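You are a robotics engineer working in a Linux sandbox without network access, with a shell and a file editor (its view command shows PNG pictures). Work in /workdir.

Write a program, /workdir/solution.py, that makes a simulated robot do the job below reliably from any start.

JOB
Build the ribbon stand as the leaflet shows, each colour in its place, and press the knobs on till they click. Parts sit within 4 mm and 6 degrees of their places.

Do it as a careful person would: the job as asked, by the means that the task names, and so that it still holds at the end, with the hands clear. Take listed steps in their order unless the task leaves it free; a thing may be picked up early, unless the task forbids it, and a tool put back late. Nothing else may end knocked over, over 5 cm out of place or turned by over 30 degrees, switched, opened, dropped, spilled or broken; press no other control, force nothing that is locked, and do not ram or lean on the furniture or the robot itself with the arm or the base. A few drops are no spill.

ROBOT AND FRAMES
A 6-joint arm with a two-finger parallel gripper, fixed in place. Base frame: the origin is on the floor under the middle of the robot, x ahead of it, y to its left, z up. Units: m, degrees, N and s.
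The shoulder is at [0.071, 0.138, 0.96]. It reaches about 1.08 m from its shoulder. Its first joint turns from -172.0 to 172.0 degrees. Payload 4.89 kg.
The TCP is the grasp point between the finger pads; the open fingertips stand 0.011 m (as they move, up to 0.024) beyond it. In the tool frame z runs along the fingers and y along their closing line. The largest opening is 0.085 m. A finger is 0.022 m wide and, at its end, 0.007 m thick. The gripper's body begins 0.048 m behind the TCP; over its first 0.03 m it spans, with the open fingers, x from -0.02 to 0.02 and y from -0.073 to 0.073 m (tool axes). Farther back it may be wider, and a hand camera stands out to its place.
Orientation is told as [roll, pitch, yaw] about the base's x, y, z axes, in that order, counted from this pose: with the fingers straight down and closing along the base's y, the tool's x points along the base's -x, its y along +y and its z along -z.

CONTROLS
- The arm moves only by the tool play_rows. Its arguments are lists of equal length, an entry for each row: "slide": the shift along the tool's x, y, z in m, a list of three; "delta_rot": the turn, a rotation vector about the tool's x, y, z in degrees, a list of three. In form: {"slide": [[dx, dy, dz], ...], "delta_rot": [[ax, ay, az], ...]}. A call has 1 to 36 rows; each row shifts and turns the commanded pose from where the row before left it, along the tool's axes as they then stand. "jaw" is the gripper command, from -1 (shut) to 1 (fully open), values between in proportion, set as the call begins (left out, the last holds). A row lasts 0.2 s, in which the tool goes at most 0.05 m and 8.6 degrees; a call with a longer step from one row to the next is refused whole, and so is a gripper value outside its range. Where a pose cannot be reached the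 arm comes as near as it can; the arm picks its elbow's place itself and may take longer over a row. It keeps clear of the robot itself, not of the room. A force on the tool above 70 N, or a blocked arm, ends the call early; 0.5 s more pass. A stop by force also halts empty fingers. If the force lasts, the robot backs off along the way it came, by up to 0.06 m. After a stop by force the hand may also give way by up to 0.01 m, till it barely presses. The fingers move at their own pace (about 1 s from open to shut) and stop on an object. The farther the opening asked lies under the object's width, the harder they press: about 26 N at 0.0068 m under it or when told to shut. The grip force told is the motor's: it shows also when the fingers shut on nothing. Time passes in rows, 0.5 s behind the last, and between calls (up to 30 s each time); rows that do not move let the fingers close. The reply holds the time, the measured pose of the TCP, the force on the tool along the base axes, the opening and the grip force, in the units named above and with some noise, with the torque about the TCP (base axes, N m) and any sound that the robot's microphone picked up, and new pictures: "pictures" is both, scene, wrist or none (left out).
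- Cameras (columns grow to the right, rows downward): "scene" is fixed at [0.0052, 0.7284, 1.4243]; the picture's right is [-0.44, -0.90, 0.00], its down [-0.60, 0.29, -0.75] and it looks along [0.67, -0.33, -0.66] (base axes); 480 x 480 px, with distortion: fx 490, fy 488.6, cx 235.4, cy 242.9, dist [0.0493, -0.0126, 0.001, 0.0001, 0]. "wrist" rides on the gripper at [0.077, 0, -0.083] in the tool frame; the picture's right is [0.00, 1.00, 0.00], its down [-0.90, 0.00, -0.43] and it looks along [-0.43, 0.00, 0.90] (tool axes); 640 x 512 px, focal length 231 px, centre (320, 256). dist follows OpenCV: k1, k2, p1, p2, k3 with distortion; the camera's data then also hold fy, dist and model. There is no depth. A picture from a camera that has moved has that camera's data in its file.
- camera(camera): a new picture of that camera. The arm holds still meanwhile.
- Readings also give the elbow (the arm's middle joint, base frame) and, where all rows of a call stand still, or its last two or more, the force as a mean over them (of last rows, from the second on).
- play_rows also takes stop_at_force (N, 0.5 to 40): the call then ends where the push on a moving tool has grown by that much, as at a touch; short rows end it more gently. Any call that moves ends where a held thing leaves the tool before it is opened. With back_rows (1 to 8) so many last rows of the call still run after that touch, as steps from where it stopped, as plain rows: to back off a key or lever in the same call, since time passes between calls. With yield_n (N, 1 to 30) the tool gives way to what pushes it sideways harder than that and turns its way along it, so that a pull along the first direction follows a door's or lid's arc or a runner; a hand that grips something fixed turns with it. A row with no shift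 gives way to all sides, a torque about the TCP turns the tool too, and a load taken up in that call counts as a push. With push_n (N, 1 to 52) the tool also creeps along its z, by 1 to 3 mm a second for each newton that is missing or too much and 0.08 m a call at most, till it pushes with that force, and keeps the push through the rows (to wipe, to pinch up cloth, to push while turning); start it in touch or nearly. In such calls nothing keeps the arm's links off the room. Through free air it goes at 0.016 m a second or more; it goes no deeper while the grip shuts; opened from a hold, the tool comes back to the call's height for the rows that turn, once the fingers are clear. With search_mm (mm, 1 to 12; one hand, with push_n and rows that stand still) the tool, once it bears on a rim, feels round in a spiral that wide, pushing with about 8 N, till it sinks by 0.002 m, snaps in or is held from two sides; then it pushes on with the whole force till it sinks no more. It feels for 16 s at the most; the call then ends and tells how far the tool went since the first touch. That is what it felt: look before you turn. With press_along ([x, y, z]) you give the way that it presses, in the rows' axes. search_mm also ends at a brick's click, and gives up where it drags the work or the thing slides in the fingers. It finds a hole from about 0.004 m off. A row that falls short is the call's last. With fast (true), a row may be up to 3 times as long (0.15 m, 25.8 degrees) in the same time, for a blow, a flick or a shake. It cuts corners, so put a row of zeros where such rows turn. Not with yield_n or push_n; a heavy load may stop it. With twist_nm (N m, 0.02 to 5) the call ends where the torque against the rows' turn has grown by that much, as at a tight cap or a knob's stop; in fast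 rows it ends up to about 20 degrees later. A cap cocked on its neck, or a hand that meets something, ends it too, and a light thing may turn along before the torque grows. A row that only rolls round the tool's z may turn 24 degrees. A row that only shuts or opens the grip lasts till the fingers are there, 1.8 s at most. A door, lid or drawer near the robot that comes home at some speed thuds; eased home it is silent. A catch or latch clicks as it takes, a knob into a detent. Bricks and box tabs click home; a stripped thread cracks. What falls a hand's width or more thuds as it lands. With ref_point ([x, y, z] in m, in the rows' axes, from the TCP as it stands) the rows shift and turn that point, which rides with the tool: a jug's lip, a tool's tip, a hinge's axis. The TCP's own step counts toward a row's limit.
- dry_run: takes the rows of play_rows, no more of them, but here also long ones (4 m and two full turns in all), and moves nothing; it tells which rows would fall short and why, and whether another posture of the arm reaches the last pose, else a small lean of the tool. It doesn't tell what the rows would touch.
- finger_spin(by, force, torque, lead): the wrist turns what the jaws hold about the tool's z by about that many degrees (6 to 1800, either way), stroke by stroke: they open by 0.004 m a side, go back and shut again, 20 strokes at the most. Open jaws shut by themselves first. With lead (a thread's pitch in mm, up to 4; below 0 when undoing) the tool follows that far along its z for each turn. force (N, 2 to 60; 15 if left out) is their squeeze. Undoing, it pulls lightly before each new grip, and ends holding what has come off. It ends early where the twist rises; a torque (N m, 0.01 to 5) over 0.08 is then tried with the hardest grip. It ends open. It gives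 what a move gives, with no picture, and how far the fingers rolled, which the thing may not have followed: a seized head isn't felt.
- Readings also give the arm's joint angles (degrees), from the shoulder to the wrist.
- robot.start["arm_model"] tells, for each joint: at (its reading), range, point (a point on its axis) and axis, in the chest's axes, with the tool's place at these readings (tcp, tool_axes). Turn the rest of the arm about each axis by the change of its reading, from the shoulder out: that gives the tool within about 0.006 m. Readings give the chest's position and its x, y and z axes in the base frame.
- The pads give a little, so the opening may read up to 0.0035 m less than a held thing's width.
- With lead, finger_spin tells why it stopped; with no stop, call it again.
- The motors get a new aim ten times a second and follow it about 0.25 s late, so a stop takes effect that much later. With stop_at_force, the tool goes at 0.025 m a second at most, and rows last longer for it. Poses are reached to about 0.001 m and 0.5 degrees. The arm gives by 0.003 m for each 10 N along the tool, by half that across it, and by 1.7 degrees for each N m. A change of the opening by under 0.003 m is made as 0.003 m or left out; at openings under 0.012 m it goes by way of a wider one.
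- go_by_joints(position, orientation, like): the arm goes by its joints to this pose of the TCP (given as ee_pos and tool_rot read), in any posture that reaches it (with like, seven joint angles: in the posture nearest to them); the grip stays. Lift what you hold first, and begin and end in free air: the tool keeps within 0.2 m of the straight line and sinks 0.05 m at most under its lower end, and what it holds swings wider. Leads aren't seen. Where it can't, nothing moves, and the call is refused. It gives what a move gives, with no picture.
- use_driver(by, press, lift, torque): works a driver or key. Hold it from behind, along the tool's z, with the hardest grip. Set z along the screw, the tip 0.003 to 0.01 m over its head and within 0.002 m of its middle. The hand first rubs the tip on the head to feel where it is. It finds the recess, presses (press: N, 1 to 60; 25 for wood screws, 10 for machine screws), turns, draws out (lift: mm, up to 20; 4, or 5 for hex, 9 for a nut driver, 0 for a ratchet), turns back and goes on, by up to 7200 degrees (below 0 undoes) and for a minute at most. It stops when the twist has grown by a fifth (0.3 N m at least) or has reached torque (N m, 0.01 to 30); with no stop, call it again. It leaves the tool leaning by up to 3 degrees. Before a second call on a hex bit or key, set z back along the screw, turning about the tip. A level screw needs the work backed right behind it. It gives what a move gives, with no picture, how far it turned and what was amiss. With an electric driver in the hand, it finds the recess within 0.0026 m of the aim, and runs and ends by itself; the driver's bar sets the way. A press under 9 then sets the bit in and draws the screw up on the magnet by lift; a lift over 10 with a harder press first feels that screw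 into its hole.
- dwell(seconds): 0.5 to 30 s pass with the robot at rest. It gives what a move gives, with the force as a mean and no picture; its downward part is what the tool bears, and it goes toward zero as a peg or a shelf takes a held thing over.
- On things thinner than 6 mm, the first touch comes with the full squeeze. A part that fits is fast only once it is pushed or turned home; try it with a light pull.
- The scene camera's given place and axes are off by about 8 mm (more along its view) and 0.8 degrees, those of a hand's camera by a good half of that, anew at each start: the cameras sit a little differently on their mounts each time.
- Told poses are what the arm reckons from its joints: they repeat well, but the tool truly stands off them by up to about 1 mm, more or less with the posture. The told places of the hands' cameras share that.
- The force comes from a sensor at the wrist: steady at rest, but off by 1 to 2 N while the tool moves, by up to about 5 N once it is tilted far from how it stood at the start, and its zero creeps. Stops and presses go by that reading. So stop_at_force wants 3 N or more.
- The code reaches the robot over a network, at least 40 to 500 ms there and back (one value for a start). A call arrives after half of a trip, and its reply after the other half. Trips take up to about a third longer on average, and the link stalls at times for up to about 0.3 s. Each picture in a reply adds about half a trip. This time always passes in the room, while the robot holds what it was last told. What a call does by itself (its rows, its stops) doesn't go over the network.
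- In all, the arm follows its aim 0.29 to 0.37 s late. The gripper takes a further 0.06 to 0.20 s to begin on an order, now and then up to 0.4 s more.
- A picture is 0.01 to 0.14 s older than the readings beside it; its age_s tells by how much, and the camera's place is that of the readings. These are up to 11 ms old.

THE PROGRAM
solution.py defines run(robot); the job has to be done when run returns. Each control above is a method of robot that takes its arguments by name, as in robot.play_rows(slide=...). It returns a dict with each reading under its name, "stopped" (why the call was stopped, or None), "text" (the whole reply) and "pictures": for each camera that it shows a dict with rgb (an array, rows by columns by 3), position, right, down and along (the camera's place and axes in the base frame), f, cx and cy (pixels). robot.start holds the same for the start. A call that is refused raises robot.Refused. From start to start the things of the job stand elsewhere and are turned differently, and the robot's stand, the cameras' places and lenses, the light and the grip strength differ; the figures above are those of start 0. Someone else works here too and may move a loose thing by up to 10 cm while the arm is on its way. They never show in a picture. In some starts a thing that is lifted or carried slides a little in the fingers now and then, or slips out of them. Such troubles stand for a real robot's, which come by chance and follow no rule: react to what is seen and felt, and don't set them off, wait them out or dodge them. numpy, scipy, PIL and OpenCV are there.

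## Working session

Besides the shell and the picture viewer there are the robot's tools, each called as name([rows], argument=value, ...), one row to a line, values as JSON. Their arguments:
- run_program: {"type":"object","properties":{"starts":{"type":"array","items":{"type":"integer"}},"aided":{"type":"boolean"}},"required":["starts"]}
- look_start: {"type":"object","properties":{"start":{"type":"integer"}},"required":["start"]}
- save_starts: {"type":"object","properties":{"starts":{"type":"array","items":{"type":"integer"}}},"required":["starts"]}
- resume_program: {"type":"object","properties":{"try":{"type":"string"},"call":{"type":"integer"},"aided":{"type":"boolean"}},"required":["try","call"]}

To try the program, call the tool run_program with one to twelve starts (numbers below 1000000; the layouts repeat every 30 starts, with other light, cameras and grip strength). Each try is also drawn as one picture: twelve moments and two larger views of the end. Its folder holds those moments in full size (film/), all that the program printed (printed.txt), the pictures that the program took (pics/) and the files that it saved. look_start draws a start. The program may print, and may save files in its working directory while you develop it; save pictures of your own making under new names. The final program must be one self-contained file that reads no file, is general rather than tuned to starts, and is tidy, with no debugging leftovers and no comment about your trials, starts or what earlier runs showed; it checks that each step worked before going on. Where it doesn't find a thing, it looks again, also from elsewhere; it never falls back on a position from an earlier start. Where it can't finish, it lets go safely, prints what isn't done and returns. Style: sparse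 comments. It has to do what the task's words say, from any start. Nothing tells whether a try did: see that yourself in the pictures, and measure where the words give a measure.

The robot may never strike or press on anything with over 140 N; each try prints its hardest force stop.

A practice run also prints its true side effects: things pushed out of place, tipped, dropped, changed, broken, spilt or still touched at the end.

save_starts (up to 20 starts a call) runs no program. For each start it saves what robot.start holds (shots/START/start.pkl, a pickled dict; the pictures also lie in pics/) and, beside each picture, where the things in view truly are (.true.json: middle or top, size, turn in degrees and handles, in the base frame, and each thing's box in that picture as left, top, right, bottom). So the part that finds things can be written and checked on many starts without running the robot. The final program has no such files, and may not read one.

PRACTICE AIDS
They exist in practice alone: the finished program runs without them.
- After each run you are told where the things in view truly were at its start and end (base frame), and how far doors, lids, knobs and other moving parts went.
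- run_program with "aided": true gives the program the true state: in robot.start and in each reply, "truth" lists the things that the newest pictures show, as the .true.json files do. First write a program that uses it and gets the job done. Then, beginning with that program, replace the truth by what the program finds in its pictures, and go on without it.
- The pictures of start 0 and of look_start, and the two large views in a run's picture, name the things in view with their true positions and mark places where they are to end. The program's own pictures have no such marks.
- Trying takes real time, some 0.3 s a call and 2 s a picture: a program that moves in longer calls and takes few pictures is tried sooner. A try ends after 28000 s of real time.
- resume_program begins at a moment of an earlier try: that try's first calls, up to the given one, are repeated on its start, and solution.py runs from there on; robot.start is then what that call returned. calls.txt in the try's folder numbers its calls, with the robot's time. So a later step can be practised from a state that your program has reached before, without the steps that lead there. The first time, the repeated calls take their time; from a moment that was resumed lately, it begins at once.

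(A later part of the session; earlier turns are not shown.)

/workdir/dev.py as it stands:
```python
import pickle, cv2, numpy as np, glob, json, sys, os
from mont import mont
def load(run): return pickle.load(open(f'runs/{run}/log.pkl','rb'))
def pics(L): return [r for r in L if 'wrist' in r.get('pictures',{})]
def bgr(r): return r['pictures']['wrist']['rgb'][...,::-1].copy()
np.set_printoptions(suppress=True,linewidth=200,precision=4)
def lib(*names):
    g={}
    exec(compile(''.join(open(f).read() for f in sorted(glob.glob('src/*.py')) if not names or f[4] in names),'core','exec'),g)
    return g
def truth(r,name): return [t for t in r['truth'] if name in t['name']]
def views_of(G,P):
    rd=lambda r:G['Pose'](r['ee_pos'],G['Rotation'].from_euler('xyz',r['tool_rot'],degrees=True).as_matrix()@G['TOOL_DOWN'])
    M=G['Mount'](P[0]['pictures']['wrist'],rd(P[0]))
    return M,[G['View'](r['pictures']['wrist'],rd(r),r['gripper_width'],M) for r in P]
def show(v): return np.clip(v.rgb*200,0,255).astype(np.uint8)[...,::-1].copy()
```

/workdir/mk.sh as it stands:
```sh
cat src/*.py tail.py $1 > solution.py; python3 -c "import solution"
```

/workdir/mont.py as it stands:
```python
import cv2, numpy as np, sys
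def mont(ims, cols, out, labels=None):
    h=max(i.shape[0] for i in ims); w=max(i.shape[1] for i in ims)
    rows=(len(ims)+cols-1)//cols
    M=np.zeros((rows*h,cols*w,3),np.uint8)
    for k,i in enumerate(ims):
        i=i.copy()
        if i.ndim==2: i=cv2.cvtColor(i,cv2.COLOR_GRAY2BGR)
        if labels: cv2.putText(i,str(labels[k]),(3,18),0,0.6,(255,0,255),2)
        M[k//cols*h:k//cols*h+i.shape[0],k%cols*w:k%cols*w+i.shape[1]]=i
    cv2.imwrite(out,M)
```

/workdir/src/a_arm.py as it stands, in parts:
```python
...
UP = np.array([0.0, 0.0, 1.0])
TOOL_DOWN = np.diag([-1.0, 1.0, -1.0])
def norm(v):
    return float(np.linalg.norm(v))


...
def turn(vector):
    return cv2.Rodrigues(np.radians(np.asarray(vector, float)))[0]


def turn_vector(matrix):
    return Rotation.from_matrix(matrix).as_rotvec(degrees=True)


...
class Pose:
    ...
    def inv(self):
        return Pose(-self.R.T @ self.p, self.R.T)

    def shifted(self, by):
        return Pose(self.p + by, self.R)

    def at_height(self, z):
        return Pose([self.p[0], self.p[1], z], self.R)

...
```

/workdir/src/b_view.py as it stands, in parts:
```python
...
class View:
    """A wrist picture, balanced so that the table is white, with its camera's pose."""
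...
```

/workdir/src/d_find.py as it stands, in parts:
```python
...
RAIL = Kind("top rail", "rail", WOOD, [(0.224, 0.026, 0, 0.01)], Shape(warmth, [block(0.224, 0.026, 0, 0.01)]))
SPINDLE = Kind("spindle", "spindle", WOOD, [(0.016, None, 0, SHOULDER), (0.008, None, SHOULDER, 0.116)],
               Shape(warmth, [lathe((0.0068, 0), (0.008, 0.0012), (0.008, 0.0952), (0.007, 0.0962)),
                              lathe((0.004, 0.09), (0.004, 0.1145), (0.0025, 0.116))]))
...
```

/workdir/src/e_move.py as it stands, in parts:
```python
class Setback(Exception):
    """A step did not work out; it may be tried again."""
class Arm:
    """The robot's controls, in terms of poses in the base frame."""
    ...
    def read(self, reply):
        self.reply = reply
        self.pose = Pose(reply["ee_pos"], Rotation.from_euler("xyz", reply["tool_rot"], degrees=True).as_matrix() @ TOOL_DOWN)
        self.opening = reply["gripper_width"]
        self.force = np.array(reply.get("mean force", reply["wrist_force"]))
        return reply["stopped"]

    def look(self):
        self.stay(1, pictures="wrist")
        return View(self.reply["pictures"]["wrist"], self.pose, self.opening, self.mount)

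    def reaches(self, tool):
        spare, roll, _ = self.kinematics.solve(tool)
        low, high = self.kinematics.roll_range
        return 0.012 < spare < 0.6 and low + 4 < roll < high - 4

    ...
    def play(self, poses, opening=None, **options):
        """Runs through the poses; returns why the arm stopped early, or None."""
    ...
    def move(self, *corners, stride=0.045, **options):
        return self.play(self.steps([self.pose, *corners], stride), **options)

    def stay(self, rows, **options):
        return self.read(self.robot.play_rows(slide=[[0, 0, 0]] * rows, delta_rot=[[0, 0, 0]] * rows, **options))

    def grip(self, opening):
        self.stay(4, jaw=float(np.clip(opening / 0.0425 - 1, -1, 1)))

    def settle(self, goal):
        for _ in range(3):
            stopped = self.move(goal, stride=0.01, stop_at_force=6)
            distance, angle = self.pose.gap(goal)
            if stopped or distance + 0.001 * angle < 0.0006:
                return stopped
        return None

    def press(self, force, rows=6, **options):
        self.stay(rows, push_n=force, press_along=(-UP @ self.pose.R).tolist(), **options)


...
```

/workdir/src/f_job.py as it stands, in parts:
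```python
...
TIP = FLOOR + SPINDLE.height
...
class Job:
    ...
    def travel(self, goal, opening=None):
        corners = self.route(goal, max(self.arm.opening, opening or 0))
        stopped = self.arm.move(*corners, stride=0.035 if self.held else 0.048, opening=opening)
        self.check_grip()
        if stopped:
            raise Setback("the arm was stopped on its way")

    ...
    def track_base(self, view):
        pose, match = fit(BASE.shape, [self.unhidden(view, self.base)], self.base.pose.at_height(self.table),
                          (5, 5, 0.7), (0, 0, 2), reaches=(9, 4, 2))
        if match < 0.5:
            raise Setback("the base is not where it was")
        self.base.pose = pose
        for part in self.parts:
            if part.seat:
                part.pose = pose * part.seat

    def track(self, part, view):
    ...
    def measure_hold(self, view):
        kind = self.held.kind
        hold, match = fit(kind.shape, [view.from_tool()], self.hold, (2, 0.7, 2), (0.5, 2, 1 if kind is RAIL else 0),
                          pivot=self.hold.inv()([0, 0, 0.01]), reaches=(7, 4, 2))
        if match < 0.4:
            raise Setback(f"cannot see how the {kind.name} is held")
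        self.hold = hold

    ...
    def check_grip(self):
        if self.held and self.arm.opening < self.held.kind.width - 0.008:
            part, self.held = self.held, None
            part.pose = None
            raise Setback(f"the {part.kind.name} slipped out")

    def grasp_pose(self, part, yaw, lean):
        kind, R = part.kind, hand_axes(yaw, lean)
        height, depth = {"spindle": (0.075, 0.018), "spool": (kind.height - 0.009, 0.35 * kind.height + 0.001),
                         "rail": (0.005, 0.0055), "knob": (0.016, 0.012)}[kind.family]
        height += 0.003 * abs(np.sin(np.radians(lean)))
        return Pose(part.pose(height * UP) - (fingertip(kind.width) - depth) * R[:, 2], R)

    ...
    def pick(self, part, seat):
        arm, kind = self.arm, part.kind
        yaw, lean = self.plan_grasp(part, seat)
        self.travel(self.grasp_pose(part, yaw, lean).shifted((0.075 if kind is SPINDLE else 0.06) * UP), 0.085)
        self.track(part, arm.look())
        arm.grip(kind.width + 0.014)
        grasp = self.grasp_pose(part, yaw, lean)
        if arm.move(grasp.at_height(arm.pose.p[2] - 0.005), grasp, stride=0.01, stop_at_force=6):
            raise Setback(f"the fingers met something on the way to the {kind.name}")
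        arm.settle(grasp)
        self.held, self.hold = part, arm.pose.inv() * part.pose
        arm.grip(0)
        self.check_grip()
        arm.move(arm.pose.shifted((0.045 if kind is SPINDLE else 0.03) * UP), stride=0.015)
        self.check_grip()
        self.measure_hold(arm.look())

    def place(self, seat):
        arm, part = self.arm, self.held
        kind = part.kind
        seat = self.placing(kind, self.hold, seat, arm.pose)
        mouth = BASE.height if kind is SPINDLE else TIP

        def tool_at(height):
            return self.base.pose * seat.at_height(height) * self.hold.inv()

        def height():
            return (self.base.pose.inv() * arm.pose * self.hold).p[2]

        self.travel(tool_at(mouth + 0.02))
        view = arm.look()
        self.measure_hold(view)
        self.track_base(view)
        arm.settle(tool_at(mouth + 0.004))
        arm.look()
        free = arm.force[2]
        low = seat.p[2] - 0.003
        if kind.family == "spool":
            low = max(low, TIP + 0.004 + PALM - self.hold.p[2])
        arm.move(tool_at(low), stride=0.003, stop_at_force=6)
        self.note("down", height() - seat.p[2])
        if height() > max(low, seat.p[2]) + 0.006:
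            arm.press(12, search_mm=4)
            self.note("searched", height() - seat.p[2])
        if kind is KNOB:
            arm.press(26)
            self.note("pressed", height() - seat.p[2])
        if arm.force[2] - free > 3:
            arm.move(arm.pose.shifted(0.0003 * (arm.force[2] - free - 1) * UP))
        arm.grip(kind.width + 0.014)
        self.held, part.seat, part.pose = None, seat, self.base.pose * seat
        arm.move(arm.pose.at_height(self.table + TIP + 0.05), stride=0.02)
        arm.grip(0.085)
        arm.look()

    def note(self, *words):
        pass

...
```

```bash
cd /workdir; cat > e8.py <<'E'
from dev import *
G=lib(); globals().update(G)
def coh(x,q): return np.abs(np.exp(2j*np.pi*np.array(x)/q).mean(0)).round(2)
for run in ['003_start6','004_start13','004_start3','004_start9','004_start15','006_start6']:
    L=[r for r in load(run) if 'ee_pos' in r]
    p=np.array([r['ee_pos'] for r in L]); e=np.array([r['tool_rot'] for r in L]); R=Rotation.from_euler('xyz',e,degrees=True)
    M=R.as_matrix()@TOOL_DOWN
    d=np.diff(p,axis=0); mv=np.linalg.norm(d,axis=1)>.0005
    dl=np.einsum('nij,ni->nj',M[:-1],d)
    print(run,len(L),'pos',coh(p,.001),'dpos',coh(d[mv],.001),'dloc',coh(dl[mv],.001),'eul',coh(e,.5),'rv',coh(R.as_rotvec(degrees=True),.5),'rvM',coh(Rotation.from_matrix(M).as_rotvec(degrees=True),.5),'drv',coh((R[1:]*R[:-1].inv()).as_rotvec(degrees=True)[mv],.5))
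P=pics(load('006_start6'))
mont([cv2.resize(bgr(P[k])[150:480,160:480],None,fx=2,fy=2,interpolation=cv2.INTER_CUBIC) for k in (14,15)],2,'v/a.png')
E
python3 e8.py; head -24 runs/006*/trace.txt | cut -c1-100 | awk '{print $1,$2,$3}' | tr '\n' ' '
```

```text
003_start6 24 pos [0.06 0.22 0.29] dpos [0.08 0.49 0.19] dloc [0.31 0.22 0.21] eul [0.07 0.23 0.3 ] rv [0.23 0.21 0.28] rvM [0.18 0.3  0.23] drv [0.35 0.25 0.5 ]
004_start13 21 pos [0.11 0.03 0.32] dpos [0.28 0.39 0.22] dloc [0.09 0.2  0.08] eul [0.45 0.42 0.03] rv [0.02 0.19 0.07] rvM [0.02 0.15 0.19] drv [0.28 0.38 0.12]
004_start3 21 pos [0.3  0.03 0.02] dpos [0.31 0.16 0.19] dloc [0.43 0.06 0.31] eul [0.39 0.21 0.06] rv [0.04 0.05 0.04] rvM [0.29 0.1  0.12] drv [0.09 0.35 0.25]
004_start9 21 pos [0.22 0.24 0.36] dpos [0.32 0.16 0.23] dloc [0.1  0.33 0.22] eul [0.36 0.23 0.09] rv [0.1  0.23 0.06] rvM [0.04 0.16 0.22] drv [0.16 0.46 0.22]
004_start15 21 pos [0.1  0.48 0.28] dpos [0.49 0.29 0.21] dloc [0.04 0.29 0.29] eul [0.28 0.21 0.18] rv [0.14 0.14 0.37] rvM [0.04 0.17 0.09] drv [0.15 0.16 0.23]
006_start6 35 pos [0.31 0.24 0.05] dpos [0.15 0.14 0.17] dloc [0.34 0.28 0.12] eul [0.1  0.42 0.41] rv [0.13 0.23 0.12] rvM [0.33 0.45 0.52] drv [0.04 0.21 0.24]
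SURVEY   #1 t3.7 n14 #2 t4.9 n1 #3 t7.9 n9 #4 t9.1 n1 #5 t12.3 n10 #6 t13.5 n1 #7 t16.1 n7 #8 t17.3 n1 #9 t20.6 n11 #10 t21.9 n1 #11 t28.7 n27 #12 t29.9 n1 #13 t34.5 n17 #14 t35.7 n1 #15 t40.1 n16 #16 t41.3 n1 #17 t45.7 n16 #18 t47.0 n1 #19 t52.8 n23 #20 t54.0 n1 FIND_LABEL   #21 t62.5 n24 #22 t63.8 n1 
```

View /workdir/v/a.png

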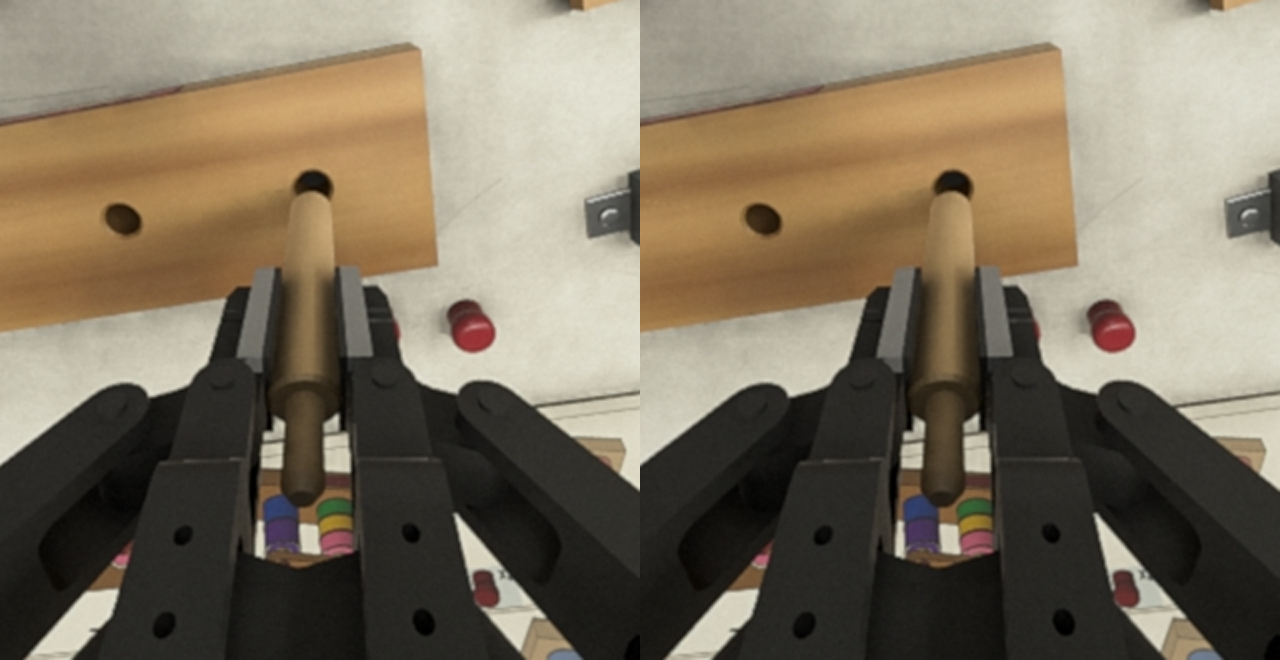

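```bash
cd /workdir; cat > t2.py <<'E'

def _run(robot):
    A=Arm(robot); p0=A.pose; T=[]
    def st(d,r,tag,rest=2):
        t=_time.time()
        A.read(robot.play_rows(slide=[(np.array(d)*1e-3@A.pose.R).tolist()]+[[0,0,0]]*rest,delta_rot=[(np.array(r)@A.pose.R).tolist()]+[[0,0,0]]*rest))
        T.append(_time.time()-t)
        return np.r_[(A.pose.p-p0.p)*1e3,turn_vector(A.pose.R@p0.R.T)].round(1)
    for tag,d,r in (('x',(.25,0,0),(0,0,0)),('-x',(-.25,0,0),(0,0,0)),('z',(0,0,.25),(0,0,0)),('ry',(0,0,0),(0,.12,0)),('-ry',(0,0,0),(0,-.12,0))):
        X=np.array([st(d,r,tag) for k in range(10)])
        print(tag); print(X.T[[0,1,2,4]])
    print(np.round(T[:5],1)); t=_time.time(); A.look(); print('pic',_time.time()-t)
    t=_time.time(); A.stay(30); print('30 rows',_time.time()-t)
    X=np.array([st((0,0,-5),(0,0,0),'') for k in range(8)]); print(X.T)
E
sh mk.sh t2.py
```

```text
(no output)
```

resume_program(try="006_start6", call=2)

```text
start 6: the program ran to its end; ended at 110 s after 62 calls; force stops 0; side effects: none; picture: runs/007_start6/film.png
truly, at the start (base frame, m): ribbon stand base middle [0.641, 0.345, 0.754], turned -53.0 degrees; spindle middle [0.435, 0.668, 0.798], turned -45.0 degrees; spindle middle [0.474, 0.63, 0.798], turned -45.0 degrees; spindle middle [0.512, 0.591, 0.798], turned -45.0 degrees; red ribbon spool middle [0.934, -0.004, 0.756], turned -119.0 degrees; orange ribbon spool middle [0.804, 0.054, 0.756], turned -108.0 degrees; green ribbon spool middle [0.862, -0.078, 0.751], turned 73.0 degrees; yellow ribbon spool middle [0.843, 0.146, 0.751], turned 22.0 degrees; pink ribbon spool middle [0.564, 0.24, 0.751], turned 102.0 degrees; blue ribbon spool middle [0.981, 0.143, 0.756], turned 47.0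 degrees; purple ribbon spool middle [0.642, 0.136, 0.756], turned 146.0 degrees; top rail middle [0.389, 0.545, 0.759], turned -45.0 degrees; knob middle [0.653, 0.488, 0.751], turned -53.0 degrees; knob middle [0.629, 0.533, 0.751], turned -85.0 degrees; knob middle [0.429, 0.365, 0.751], turned -39.0 degrees
truly, at the end (base frame, m): ribbon stand base middle [0.641, 0.345, 0.754], turned -53.0 degrees; spindle middle [0.435, 0.668, 0.798], turned -45.0 degrees; spindle middle [0.474, 0.63, 0.798], turned -45.0 degrees; spindle middle [0.512, 0.591, 0.798], turned -45.0 degrees; red ribbon spool middle [0.934, -0.004, 0.756], turned -119.0 degrees; orange ribbon spool middle [0.804, 0.054, 0.756], turned -108.0 degrees; green ribbon spool middle [0.862, -0.078, 0.751], turned 73.0 degrees; yellow ribbon spool middle [0.843, 0.146, 0.751], turned 22.0 degrees; pink ribbon spool middle [0.564, 0.24, 0.751], turned 102.0 degrees; blue ribbon spool middle [0.981, 0.143, 0.756], turned 47.0 degrees; purple ribbon spool middle [0.642, 0.136, 0.756], turned 146.0 degrees; top rail middle [0.389, 0.545, 0.759], turned -45.0 degrees; knob middle [0.653, 0.488, 0.751], turned -53.0 degrees; knob middle [0.629, 0.533, 0.751], turned -85.0 degrees; knob middle [0.429, 0.365, 0.751], turned -39.0 degrees
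x
[[ 0.   0.   0.8  0.8  0.8  0.8  0.8  2.4  2.3  2.3]
 [ 0.   0.  -0.2 -0.2 -0.2 -0.2 -0.2 -0.1 -0.1 -0.1]
 [ 0.   0.   0.2  0.2  0.2  0.2  0.2  0.1  0.1  0.1]
 [ 0.   0.   0.1  0.   0.   0.   0.   0.   0.   0. ]]
-x
[[ 2.3  2.3  2.3  0.9  0.9  0.9  0.9  0.9 -0.2 -0.2]
 [-0.1 -0.1 -0.1 -0.3 -0.2 -0.3 -0.3 -0.3 -0.2 -0.2]
 [ 0.1  0.1  0.1  0.2  0.1  0.1  0.1  0.1  0.1  0. ]
 [ 0.   0.   0.   0.   0.   0.   0.   0.   0.   0. ]]
z
[[-0.2 -0.2 -0.1 -0.1 -0.1 -0.1 -0.1 -0.1 -0.1 -0.1]
 [-0.2 -0.2 -0.2 -0.2 -0.2 -0.1 -0.1 -0.1 -0.1 -0.1]
 [ 0.   0.   0.6  0.6  0.6  2.   2.   2.   2.   2. ]
 [ 0.   0.   0.   0.   0.   0.   0.   0.   0.   0. ]]
ry
[[-0.1 -0.1 -0.1  0.   0.   0.   0.   0.1  0.1  0.1]
 [-0.1 -0.1 -0.1 -0.1 -0.1 -0.1 -0.1  0.   0.   0. ]
 [ 2.   2.   2.   2.   2.   2.   2.   2.   2.   2. ]
 [ 0.   0.   0.   0.5  0.5  0.5  0.5  1.1  1.1  1.1]]
-ry
[[ 0.1  0.1  0.1  0.1 -0.1 -0.1 -0.1  0.  -0.2 -0.2]
 [ 0.   0.   0.   0.  -0.1 -0.1 -0.1 -0.1 -0.1 -0.1]
 [ 2.   2.   2.   2.   2.1  2.   2.   2.1  2.1  2. ]
 [ 1.1  1.1  1.1  1.1  0.5  0.5  0.5  0.5  0.   0. ]]
[2.  2.2 1.7 1.7 2. ]
pic 2.415422201156616
30 rows 6.951133966445923
[[ -0.1   0.    0.   -0.1  -0.2  -0.3  -0.2  -0.2]
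 [ -0.1   0.1  -0.3  -0.1   0.    0.    0.   -0.1]
 [ -2.6  -7.8 -12.8 -18.  -22.9 -27.5 -32.6 -37.7]
 [ -0.    0.   -0.   -0.    0.   -0.    0.    0. ]
 [  0.1   0.    0.1   0.1   0.    0.1   0.    0. ]
 [  0.    0.    0.    0.    0.    0.    0.    0. ]]
setbacks 0 cpu 0
```

```bash
cd /workdir; cat > ed.py <<'E'
def rep(f,a,b,n=1):
    f='/workdir/src/'+f if not f.endswith('tail.py') else '/workdir/tail.py'
    s=open(f).read(); assert s.count(a)>=1,('missing',a[:60]); assert n!=1 or s.count(a)==1,('many',a[:60]); open(f,'w').write(s.replace(a,b))
def between(f,a,b,new):
    f='/workdir/src/'+f
    s=open(f).read(); i=s.index(a); j=s.index(b,i) if b else len(s); open(f,'w').write(s[:i]+new+s[j:])
E
python3 - <<'E'
from ed import *
between('e_move.py','''        return reply["stopped"]''','    def reaches','''        return reply["stopped"]

    def look(self):
        if "wrist" not in self.reply["pictures"]:
            self.stay(1, pictures="wrist")
        return View(self.reply["pictures"]["wrist"], self.pose, self.opening, self.mount)

''')
between('e_move.py','    def settle','    def press','''    def shift(self, by, stride=0.005, **options):
        """Sideways first, then up or down; the hand keeps its attitude."""
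        count = int(abs(by[2]) / stride) + 1
        across = min(count, int(norm(by[:2]) / stride) + 1)
        return self.play([self.pose.shifted(by * [min(1, k / across), min(1, k / across), k / count])
                          for k in range(1, count + 1)], **options)

    def square_up(self, goal):
        """The arm skips small turns, so it turns away and back until its heading is right."""
        for _ in range(5):
            if abs(turn_vector(goal.R @ self.pose.R.T)[2]) < 0.13:
                break
            self.play([Pose(goal.p + 0.004 * UP, turn([0, 0, 2.5]) @ goal.R), goal])

''')
rep('f_job.py',"opening=opening)\n        self.check_grip()","opening=opening, pictures=\"wrist\")\n        self.check_grip()")
rep('f_job.py',"""        if match < 0.4:
            raise Setback(f"cannot see how the {kind.name} is held")
        self.hold = hold""","""        if match > 0.6:
            self.hold = hold""")
between('f_job.py','        arm.grip(kind.width + 0.014)\n        grasp =','    def place','''        grasp = self.grasp_pose(part, yaw, lean)
        if arm.shift(grasp.p - arm.pose.p, opening=kind.width + 0.014, stop_at_force=6, pictures="wrist"):
            raise Setback(f"the fingers met something on the way to the {kind.name}")
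        self.track(part, arm.look())
        self.held, self.hold = part, arm.pose.inv() * part.pose
        arm.grip(0)
        self.check_grip()
        arm.shift((0.045 if kind is SPINDLE else 0.03) * UP, 0.012, pictures="wrist")
        self.check_grip()
        self.measure_hold(arm.look())

''')
between('f_job.py','        arm.settle(tool_at','        free =','''        if kind is RAIL:
            arm.square_up(tool_at(mouth + 0.02))
        arm.shift(way_to(mouth + 0.005), pictures="wrist")
''')
rep('f_job.py','''        def height():''','''        def way_to(height):
            return self.base.pose(seat.at_height(height).p) - arm.pose(self.hold.p)

        def height():''')
rep('f_job.py','arm.move(tool_at(low), stride=0.003, stop_at_force=6)','arm.shift(way_to(low), 0.004, stop_at_force=6, pictures="wrist")')
between('f_job.py','        arm.move(arm.pose.at_height(self.table + TIP','    def note','''        arm.move(arm.pose.at_height(self.table + TIP + 0.06), stride=0.025, pictures="wrist")

''')
rep('f_job.py','''        if match < 0.5:
            raise Setback(f"the {kind.name} is not where it was")
        part.pose = pose''','''        if match > 0.5:
            part.pose = pose''')
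rep('f_job.py','''        if match < 0.5:
            raise Setback("the base is not where it was")
''','''        if match < 0.5:
            return
''')
E
sh mk.sh
```

```text
(no output)
```

run_program(starts=[6,3,0,15], aided=true)

```text
start 6: the program ran to its end; ended at 539 s after 162 calls; force stops 0; side effects: none; picture: runs/008_start6/film.png
truly, at the start (base frame, m): ribbon stand base middle [0.641, 0.345, 0.754], turned -53.0 degrees; spindle middle [0.435, 0.668, 0.798], turned -45.0 degrees; spindle middle [0.474, 0.63, 0.798], turned -45.0 degrees; spindle middle [0.512, 0.591, 0.798], turned -45.0 degrees; red ribbon spool middle [0.934, -0.004, 0.756], turned -119.0 degrees; orange ribbon spool middle [0.804, 0.054, 0.756], turned -108.0 degrees; green ribbon spool middle [0.862, -0.078, 0.751], turned 73.0 degrees; yellow ribbon spool middle [0.843, 0.146, 0.751], turned 22.0 degrees; pink ribbon spool middle [0.564, 0.24, 0.751], turned 102.0 degrees; blue ribbon spool middle [0.981, 0.143, 0.756], turned 47.0 degrees; purple ribbon spool middle [0.642, 0.136, 0.756], turned 146.0 degrees; top rail middle [0.389, 0.545, 0.759], turned -45.0 degrees; knob middle [0.653, 0.488, 0.751], turned -53.0 degrees; knob middle [0.629, 0.533, 0.751], turned -85.0 degrees; knob middle [0.429, 0.365, 0.751], turned -39.0 degrees
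truly, at the end (base frame, m): ribbon stand base middle [0.64, 0.343, 0.754], turned -53.0 degrees; red ribbon spool middle [0.588, 0.413, 0.784], turned -89.0 degrees; orange ribbon spool middle [0.588, 0.414, 0.817], turned -71.0 degrees; green ribbon spool middle [0.64, 0.343, 0.779], turned 100.0 degrees; yellow ribbon spool middle [0.641, 0.343, 0.801], turned 19.0 degrees; pink ribbon spool middle [0.641, 0.344, 0.823], turned 110.0 degrees; blue ribbon spool middle [0.695, 0.273, 0.784], turned 53.0 degrees; purple ribbon spool middle [0.695, 0.273, 0.817], turned 163.0 degrees; top rail middle [0.64, 0.343, 0.845], turned -53.0 degrees; knob middle [0.587, 0.413, 0.862], turned -116.0 degrees; knob middle [0.641, 0.343, 0.862], turned -97.0 degrees; knob middle [0.694, 0.273, 0.862], turned -51.0 degrees; leaflet middle [0.826, 0.567, 0.873], turned -52.0 degrees
setbacks 0 cpu 12

start 3: the program ran to its end; ended at 25 s after 9 calls; force stops 0; side effects: none; picture: runs/008_start3/film.png
truly, at the start (base frame, m): ribbon stand base middle [0.681, 0.181, 0.754], turned -86.0 degrees; spindle middle [0.78, 0.565, 0.798], turned -90.0 degrees; spindle middle [0.78, 0.51, 0.798], turned -90.0 degrees; spindle middle [0.78, 0.455, 0.798], turned -90.0 degrees; red ribbon spool middle [0.544, -0.102, 0.756], turned -86.0 degrees; orange ribbon spool middle [0.522, 0.069, 0.756], turned -121.0 degrees; green ribbon spool middle [0.883, -0.173, 0.751], turned 53.0 degrees; yellow ribbon spool middle [0.805, -0.046, 0.751], turned 96.0 degrees; pink ribbon spool middle [0.509, 0.164, 0.751], turned -92.0 degrees; blue ribbon spool middle [0.824, 0.116, 0.756], turned -59.0 degrees; purple ribbon spool middle [0.616, -0.018, 0.756],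 turned 18.0 degrees; top rail middle [0.66, 0.51, 0.759], turned -90.0 degrees; knob middle [0.586, 0.205, 0.751], turned 72.0 degrees; knob middle [0.526, 0.332, 0.751], turned -130.0 degrees; knob middle [0.706, 0.373, 0.751], turned -61.0 degrees
truly, at the end (base frame, m): ribbon stand base middle [0.681, 0.181, 0.754], turned -86.0 degrees; spindle middle [0.78, 0.565, 0.798], turned -90.0 degrees; spindle middle [0.78, 0.51, 0.798], turned -90.0 degrees; spindle middle [0.78, 0.455, 0.798], turned -90.0 degrees; red ribbon spool middle [0.544, -0.102, 0.756], turned -86.0 degrees; orange ribbon spool middle [0.522, 0.069, 0.756], turned -121.0 degrees; green ribbon spool middle [0.883, -0.173, 0.751], turned 53.0 degrees; yellow ribbon spool middle [0.805, -0.046, 0.751], turned 96.0 degrees; pink ribbon spool middle [0.509, 0.164, 0.751], turned -92.0 degrees; blue ribbon spool middle [0.824, 0.116, 0.756], turned -59.0 degrees; purple ribbon spool middle [0.616, -0.018, 0.756], turned 18.0 degrees; top rail middle [0.66, 0.51, 0.759], turned -90.0 degrees; knob middle [0.586, 0.205, 0.751], turned 72.0 degrees; knob middle [0.526, 0.332, 0.751], turned -130.0 degrees; knob middle [0.706, 0.373, 0.751], turned -61.0 degrees
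CRASH  0.085)
    ~~~~~~~~~~~^^^^^^^^^^^^^^^^^^^^^^^^^^^^^^^^^^^^
  File "solution.py", line 720, in travel
    corners = self.route(goal, max(self.arm.opening, opening or 0))
  File "solution.py", line 717, in route
    raise Setback("no free way for the arm")
<run_path>.Setback: no free way for the arm

setbacks 1 cpu 1

start 0: the program ran to its end; ended at 280 s after 77 calls; force stops 0; side effects: none; picture: runs/008_start0/film.png
truly, at the start (base frame, m): ribbon stand base middle [0.755, 0.492, 0.754], turned -60.0 degrees; spindle middle [0.541, 0.775, 0.798], turned -45.0 degrees; spindle middle [0.58, 0.736, 0.798], turned -45.0 degrees; spindle middle [0.618, 0.697, 0.798], turned -45.0 degrees; red ribbon spool middle [0.971, 0.158, 0.756], turned 58.0 degrees; orange ribbon spool middle [0.808, 0.207, 0.756], turned 124.0 degrees; green ribbon spool middle [0.681, 0.371, 0.751], turned 146.0 degrees; yellow ribbon spool middle [1.078, 0.266, 0.751], turned 131.0 degrees; pink ribbon spool middle [1.014, 0.32, 0.751], turned -145.0 degrees; blue ribbon spool middle [0.877, 0.308, 0.756], turned 11.0 degrees; purple ribbon spool middle [1.052, 0.061, 0.756], turned -76.0 degrees; top rail middle [0.495, 0.651, 0.759], turned -45.0 degrees; knob middle [0.601, 0.456, 0.751], turned -2.0 degrees; knob middle [0.479, 0.442, 0.751], turned -157.0 degrees; knob middle [0.512, 0.739, 0.751], turned -107.0 degrees
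truly, at the end (base frame, m): ribbon stand base middle [0.754, 0.487, 0.754], turned -60.0 degrees; spindle middle [0.799, 0.412, 0.802], turned -72.0 degrees; spindle middle [0.754, 0.487, 0.802], turned -97.0 degrees; spindle middle [0.71, 0.564, 0.802], turned -25.0 degrees; red ribbon spool middle [0.711, 0.564, 0.784], turned 88.0 degrees; orange ribbon spool middle [0.855, 0.158, 0.756], turned 126.0 degrees; green ribbon spool middle [0.754, 0.487, 0.779], turned 159.0 degrees; yellow ribbon spool middle [1.078, 0.266, 0.751], turned 131.0 degrees; pink ribbon spool middle [1.014, 0.32, 0.751], turned -145.0 degrees; blue ribbon spool middle [0.798, 0.411, 0.784], turned 12.0 degrees; top rail middle [0.495, 0.651, 0.759], turned -45.0 degrees; knob middle [0.601, 0.456, 0.751], turned -2.0 degrees; knob middle [0.479, 0.442, 0.751], turned -157.0 degrees; knob middle [0.512, 0.739, 0.751], turned -107.0 degrees
CRASH 
  File "solution.py", line 991, in g
    return f(self, *a, **k)
  File "solution.py", line 893, in pick
    self.check_grip()
    ~~~~~~~~~~~~~~~^^
  File "solution.py", line 838, in check_grip
    raise Setback(f"the {part.kind.name} slipped out")
<run_path>.Setback: the orange spool slipped out

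setbacks 1 cpu 7

start 15: the program ran to its end; ended at 370 s after 113 calls; force stops 0; side effects: none; picture: runs/008_start15/film.png
truly, at the start (base frame, m): ribbon stand base middle [0.661, 0.517, 0.754], turned 43.0 degrees; spindle middle [0.47, 0.774, 0.798], turned -45.0 degrees; spindle middle [0.509, 0.735, 0.798], turned -45.0 degrees; spindle middle [0.548, 0.697, 0.798], turned -45.0 degrees; red ribbon spool middle [1.035, 0.318, 0.756], turned 9.0 degrees; orange ribbon spool middle [0.574, 0.307, 0.756], turned 85.0 degrees; green ribbon spool middle [0.931, 0.243, 0.751], turned 153.0 degrees; yellow ribbon spool middle [0.852, 0.166, 0.751], turned 38.0 degrees; pink ribbon spool middle [0.773, 0.448, 0.751], turned -44.0 degrees; blue ribbon spool middle [0.815, 0.317, 0.756], turned -54.0 degrees; purple ribbon spool middle [0.713, 0.355, 0.756], turned 51.0 degrees; top rail middle [0.424, 0.651, 0.759], turned -45.0 degrees; knob middle [0.291, 0.721, 0.751], turned 159.0 degrees; knob middle [0.241, 0.654, 0.751], turned 56.0 degrees; knob middle [0.536, 0.394, 0.751], turned -148.0 degrees
truly, at the end (base frame, m): ribbon stand base middle [0.661, 0.515, 0.754], turned 43.0 degrees; spindle middle [0.725, 0.575, 0.802], turned -126.0 degrees; spindle middle [0.661, 0.515, 0.802], turned -12.0 degrees; red ribbon spool middle [0.596, 0.455, 0.784], turned 119.0 degrees; orange ribbon spool middle [0.598, 0.455, 0.817], turned 39.0 degrees; green ribbon spool middle [0.66, 0.516, 0.779], turned 126.0 degrees; yellow ribbon spool middle [0.661, 0.515, 0.801], turned 32.0 degrees; pink ribbon spool middle [0.77, 0.447, 0.751], turned -63.0 degrees; blue ribbon spool middle [0.724, 0.575, 0.784], turned -91.0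 degrees; purple ribbon spool middle [0.726, 0.575, 0.817], turned 11.0 degrees; top rail middle [0.424, 0.651, 0.759], turned -45.0 degrees; knob middle [0.291, 0.721, 0.751], turned 159.0 degrees; knob middle [0.241, 0.654, 0.751], turned 56.0 degrees; knob middle [0.536, 0.394, 0.751], turned -148.0 degrees; leaflet middle [0.904, 0.636, 0.873], turned -44.0 degrees
CRASH vel(tool_at(mouth + 0.02))
    ~~~~~~~~~~~^^^^^^^^^^^^^^^^^^^^^^^
  File "solution.py", line 722, in travel
    self.check_grip()
    ~~~~~~~~~~~~~~~^^
  File "solution.py", line 838, in check_grip
    raise Setback(f"the {part.kind.name} slipped out")
<run_path>.Setback: the pink spool slipped out

setbacks 1 cpu 9
```

```bash
cd /workdir; grep -v -e '^  #' runs/008_start6/trace.txt | cut -c1-75 | sed 's/->.*//' | awk '/^PICK/{printf "\n"} {gsub(/ +/," "); gsub(/fit |moved |measure_/,""); if ($1=="PICK") printf "%s",$2; else if ($1!="PLACE") printf "%s;",$0}'
```

```text
SURVEY;FIND_LABEL ;
('spindle', track 0.89 [ 0.3 0.2 -0. ] [-0. -0.2 0. ] ; track 0.48 [ 0.2 -0.1 -0.4] [-0. 0.1 -0. ] ; hold 0.61 [0.5 0.3 0.9] [0.2 0.8 0. ] ; hold 0.16 [-0.7 0.1 0.4] [-0.1 0. -0. ] ; track_base 0.65 [-0.1 0. -0.2] [ 0. 0. -0.] ; NOTE down 0.0006;
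('spindle', track 0.89 [-0.3 -0.4 -0. ] [0. 0.1 0. ] ; track 0.46 [ 0.3 0.2 -0.4] [-0.1 -0. 0. ] ; hold 0.5 [ 0.4 -0. 1.5] [0.2 1. 0. ] ; hold 0.01 [ 0.9 -0. -1.7] [-0.1 1.1 0. ] ; track_base 0.63 [1.2 1.2 0.2] [0. 0. 0.8] ; NOTE down 0.0234; NOTE searched 0.0012;
('spindle', track 0.89 [-0.3 -0.4 -0. ] [0.2 0. 0. ] ; track 0.46 [ 0.4 0.1 -0.4] [-0.1 0. -0. ] ; hold 0.52 [-0.4 -0.1 1.4] [ 0.3 0.9 -0. ] ; hold 0.39 [-1.2 0.2 1.5] [ 0.1 0.4 -0. ] ; track_base 0.81 [-1.2 -1. -0.1] [ 0. 0. -0.7] ; NOTE down 0.0229; NOTE searched 0.0012;
('red track 0.97 [-0.4 -0.1 -0.1] [0. 0. 0.] ; track 0.97 [-0. 0.1 -0. ] [0. 0. 0.] ; hold 0.96 [0.5 0.2 0.3] [0. 0.2 0. ] ; hold 0.96 [ 0.1 -0. -0. ] [0. 0.1 0. ] ; track_base 0.96 [ 0.4 0.6 -0. ] [ 0. 0. -0.2] ; NOTE down 0.012; NOTE searched 0.0122;
('green track 0.97 [-1.9 0.7 -0.1] [0. 0. 0.] ; track 0.97 [ 0.1 -0.1 0. ] [0. 0. 0.] ; hold 0.96 [ 0. -0.1 0.4] [-0. -0. 0.] ; hold 0.96 [0. 0. 0.] [-0. 0. -0.] ; track_base 0.97 [-0. -1. -0.2] [0. 0. 0.2] ; NOTE down 0.0198; NOTE searched 0.0197;
('blue track 0.97 [-0.5 -0.1 -0.1] [0. 0. 0.] ; track 0.96 [ 0.2 0.1 -0. ] [0. 0. 0.] ; hold 0.95 [ 0.3 -0. -0. ] [0. 0.1 0. ] ; hold 0.95 [0. 0. 0.] [ 0. 0. -0.] ; track_base 0.69 [-1.6 -1.9 -0.1] [ 0. 0. -0.] ; NOTE down 0.0111;
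('orange track 0.97 [-0.3 0.1 -0.1] [0. 0. 0.] ; track 0.97 [-0.2 0.2 -0.1] [0. 0. 0.] ; hold 0.96 [0.2 0.1 0. ] [-0.1 0. -0. ] ; hold 0.96 [0. 0. 0.] [-0. 0. 0.] ; track_base 0.94 [ 0.4 0.6 -0.2] [0. 0. 0.] ; NOTE down 0.0002;
('yellow track 0.97 [-0.2 -0. -0.1] [0. 0. 0.] ; track 0.97 [-0. -0.1 -0.1] [0. 0. 0.] ; hold 0.96 [0.1 0.5 0.2] [-0. 0. -0.] ; hold 0.96 [ 0.1 0.1 -0.1] [-0.1 0. 0. ] ; track_base 0.92 [-0.3 -0.4 -0.1] [ 0. 0. -0.1] ; NOTE down 0.0002;
('purple track 0.97 [-0. -0. -0.1] [0. 0. 0.] ; track 0.97 [-0.2 0.2 -0. ] [0. 0. 0.] ; hold 0.96 [ 0.4 -0.1 0.1] [ 0. -0. -0.] ; hold 0.96 [ 0. -0. -0.] [ 0. 0.1 -0. ] ; track_base 0.94 [0.3 0.5 0. ] [0. 0. 0.1] ; NOTE down 0.0001;
('pink track 0.97 [-0. 0.1 0. ] [0. 0. 0.] ; track 0.97 [-0.2 -0. -0. ] [0. 0. 0.] ; hold 0.96 [0.2 0.1 0.3] [-0.1 -0.1 0. ] ; hold 0.96 [-0. 0. 0.] [-0.1 -0. 0. ] ; track_base 0.94 [ 0.2 0.1 -0.2] [0. 0. 0.] ; NOTE down 0.0003;
('top track 0.95 [-0. -0.3 0.1] [0. 0. 0.] ; track 0.93 [ 0.3 0.2 -0.1] [0. 0. 0.] ; hold 0.93 [0.6 0.5 0.7] [-0. 0. 0.3] ; hold 0.66 [-0. -0. 0.] [-0. 0. 0.] ; track_base 0.92 [-0.6 -0.7 -0.1] [ 0. 0. -0.2] ; NOTE down 0.0006;
('knob', track 0.93 [-0.2 -0.1 -0.1] [0. 0. 0.] ; track 0.91 [ 0.2 0.1 -0. ] [0. 0. 0.] ; hold 0.8 [ 0.3 0.3 -0. ] [-0. 0.6 0. ] ; hold 0.95 [ 0.2 0. -0.1] [-0. 0.2 -0. ] ; track_base 0.8 [ 1.3 1.3 -0.3] [0. 0. 0.6] ; NOTE down 0.0031; NOTE pressed 0.0012;
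('knob', track 0.87 [-0.2 0.1 -0.1] [0. 0. 0.] ; track 0.79 [0.5 0. 0. ] [0. 0. 0.] ; hold 0.95 [ 0.5 0.1 -0.2] [-0. 0.4 0. ] ; hold 0.7 [ 0.1 -0. -0.1] [ 0. 0.2 -0. ] ; track_base 0.95 [-0.7 -0.8 -0.2] [ 0. 0. -0.4] ; NOTE down 0.0035; NOTE pressed 0.0016;
('knob', track 0.87 [-0.2 0. -0.1] [0. 0. 0.] ; track 0.69 [ 0.4 0.3 -0. ] [0. 0. 0.] ; hold 0.95 [ 0.3 -0.3 -0.3] [0. 0.2 0. ] ; hold 0.7 [ 0.3 -0. -0.2] [0. 0.3 0. ] ; track_base 0.91 [-0.2 0.1 -0.1] [ 0. 0. -0.] ; NOTE down 0.0033; NOTE pressed 0.0012;
```

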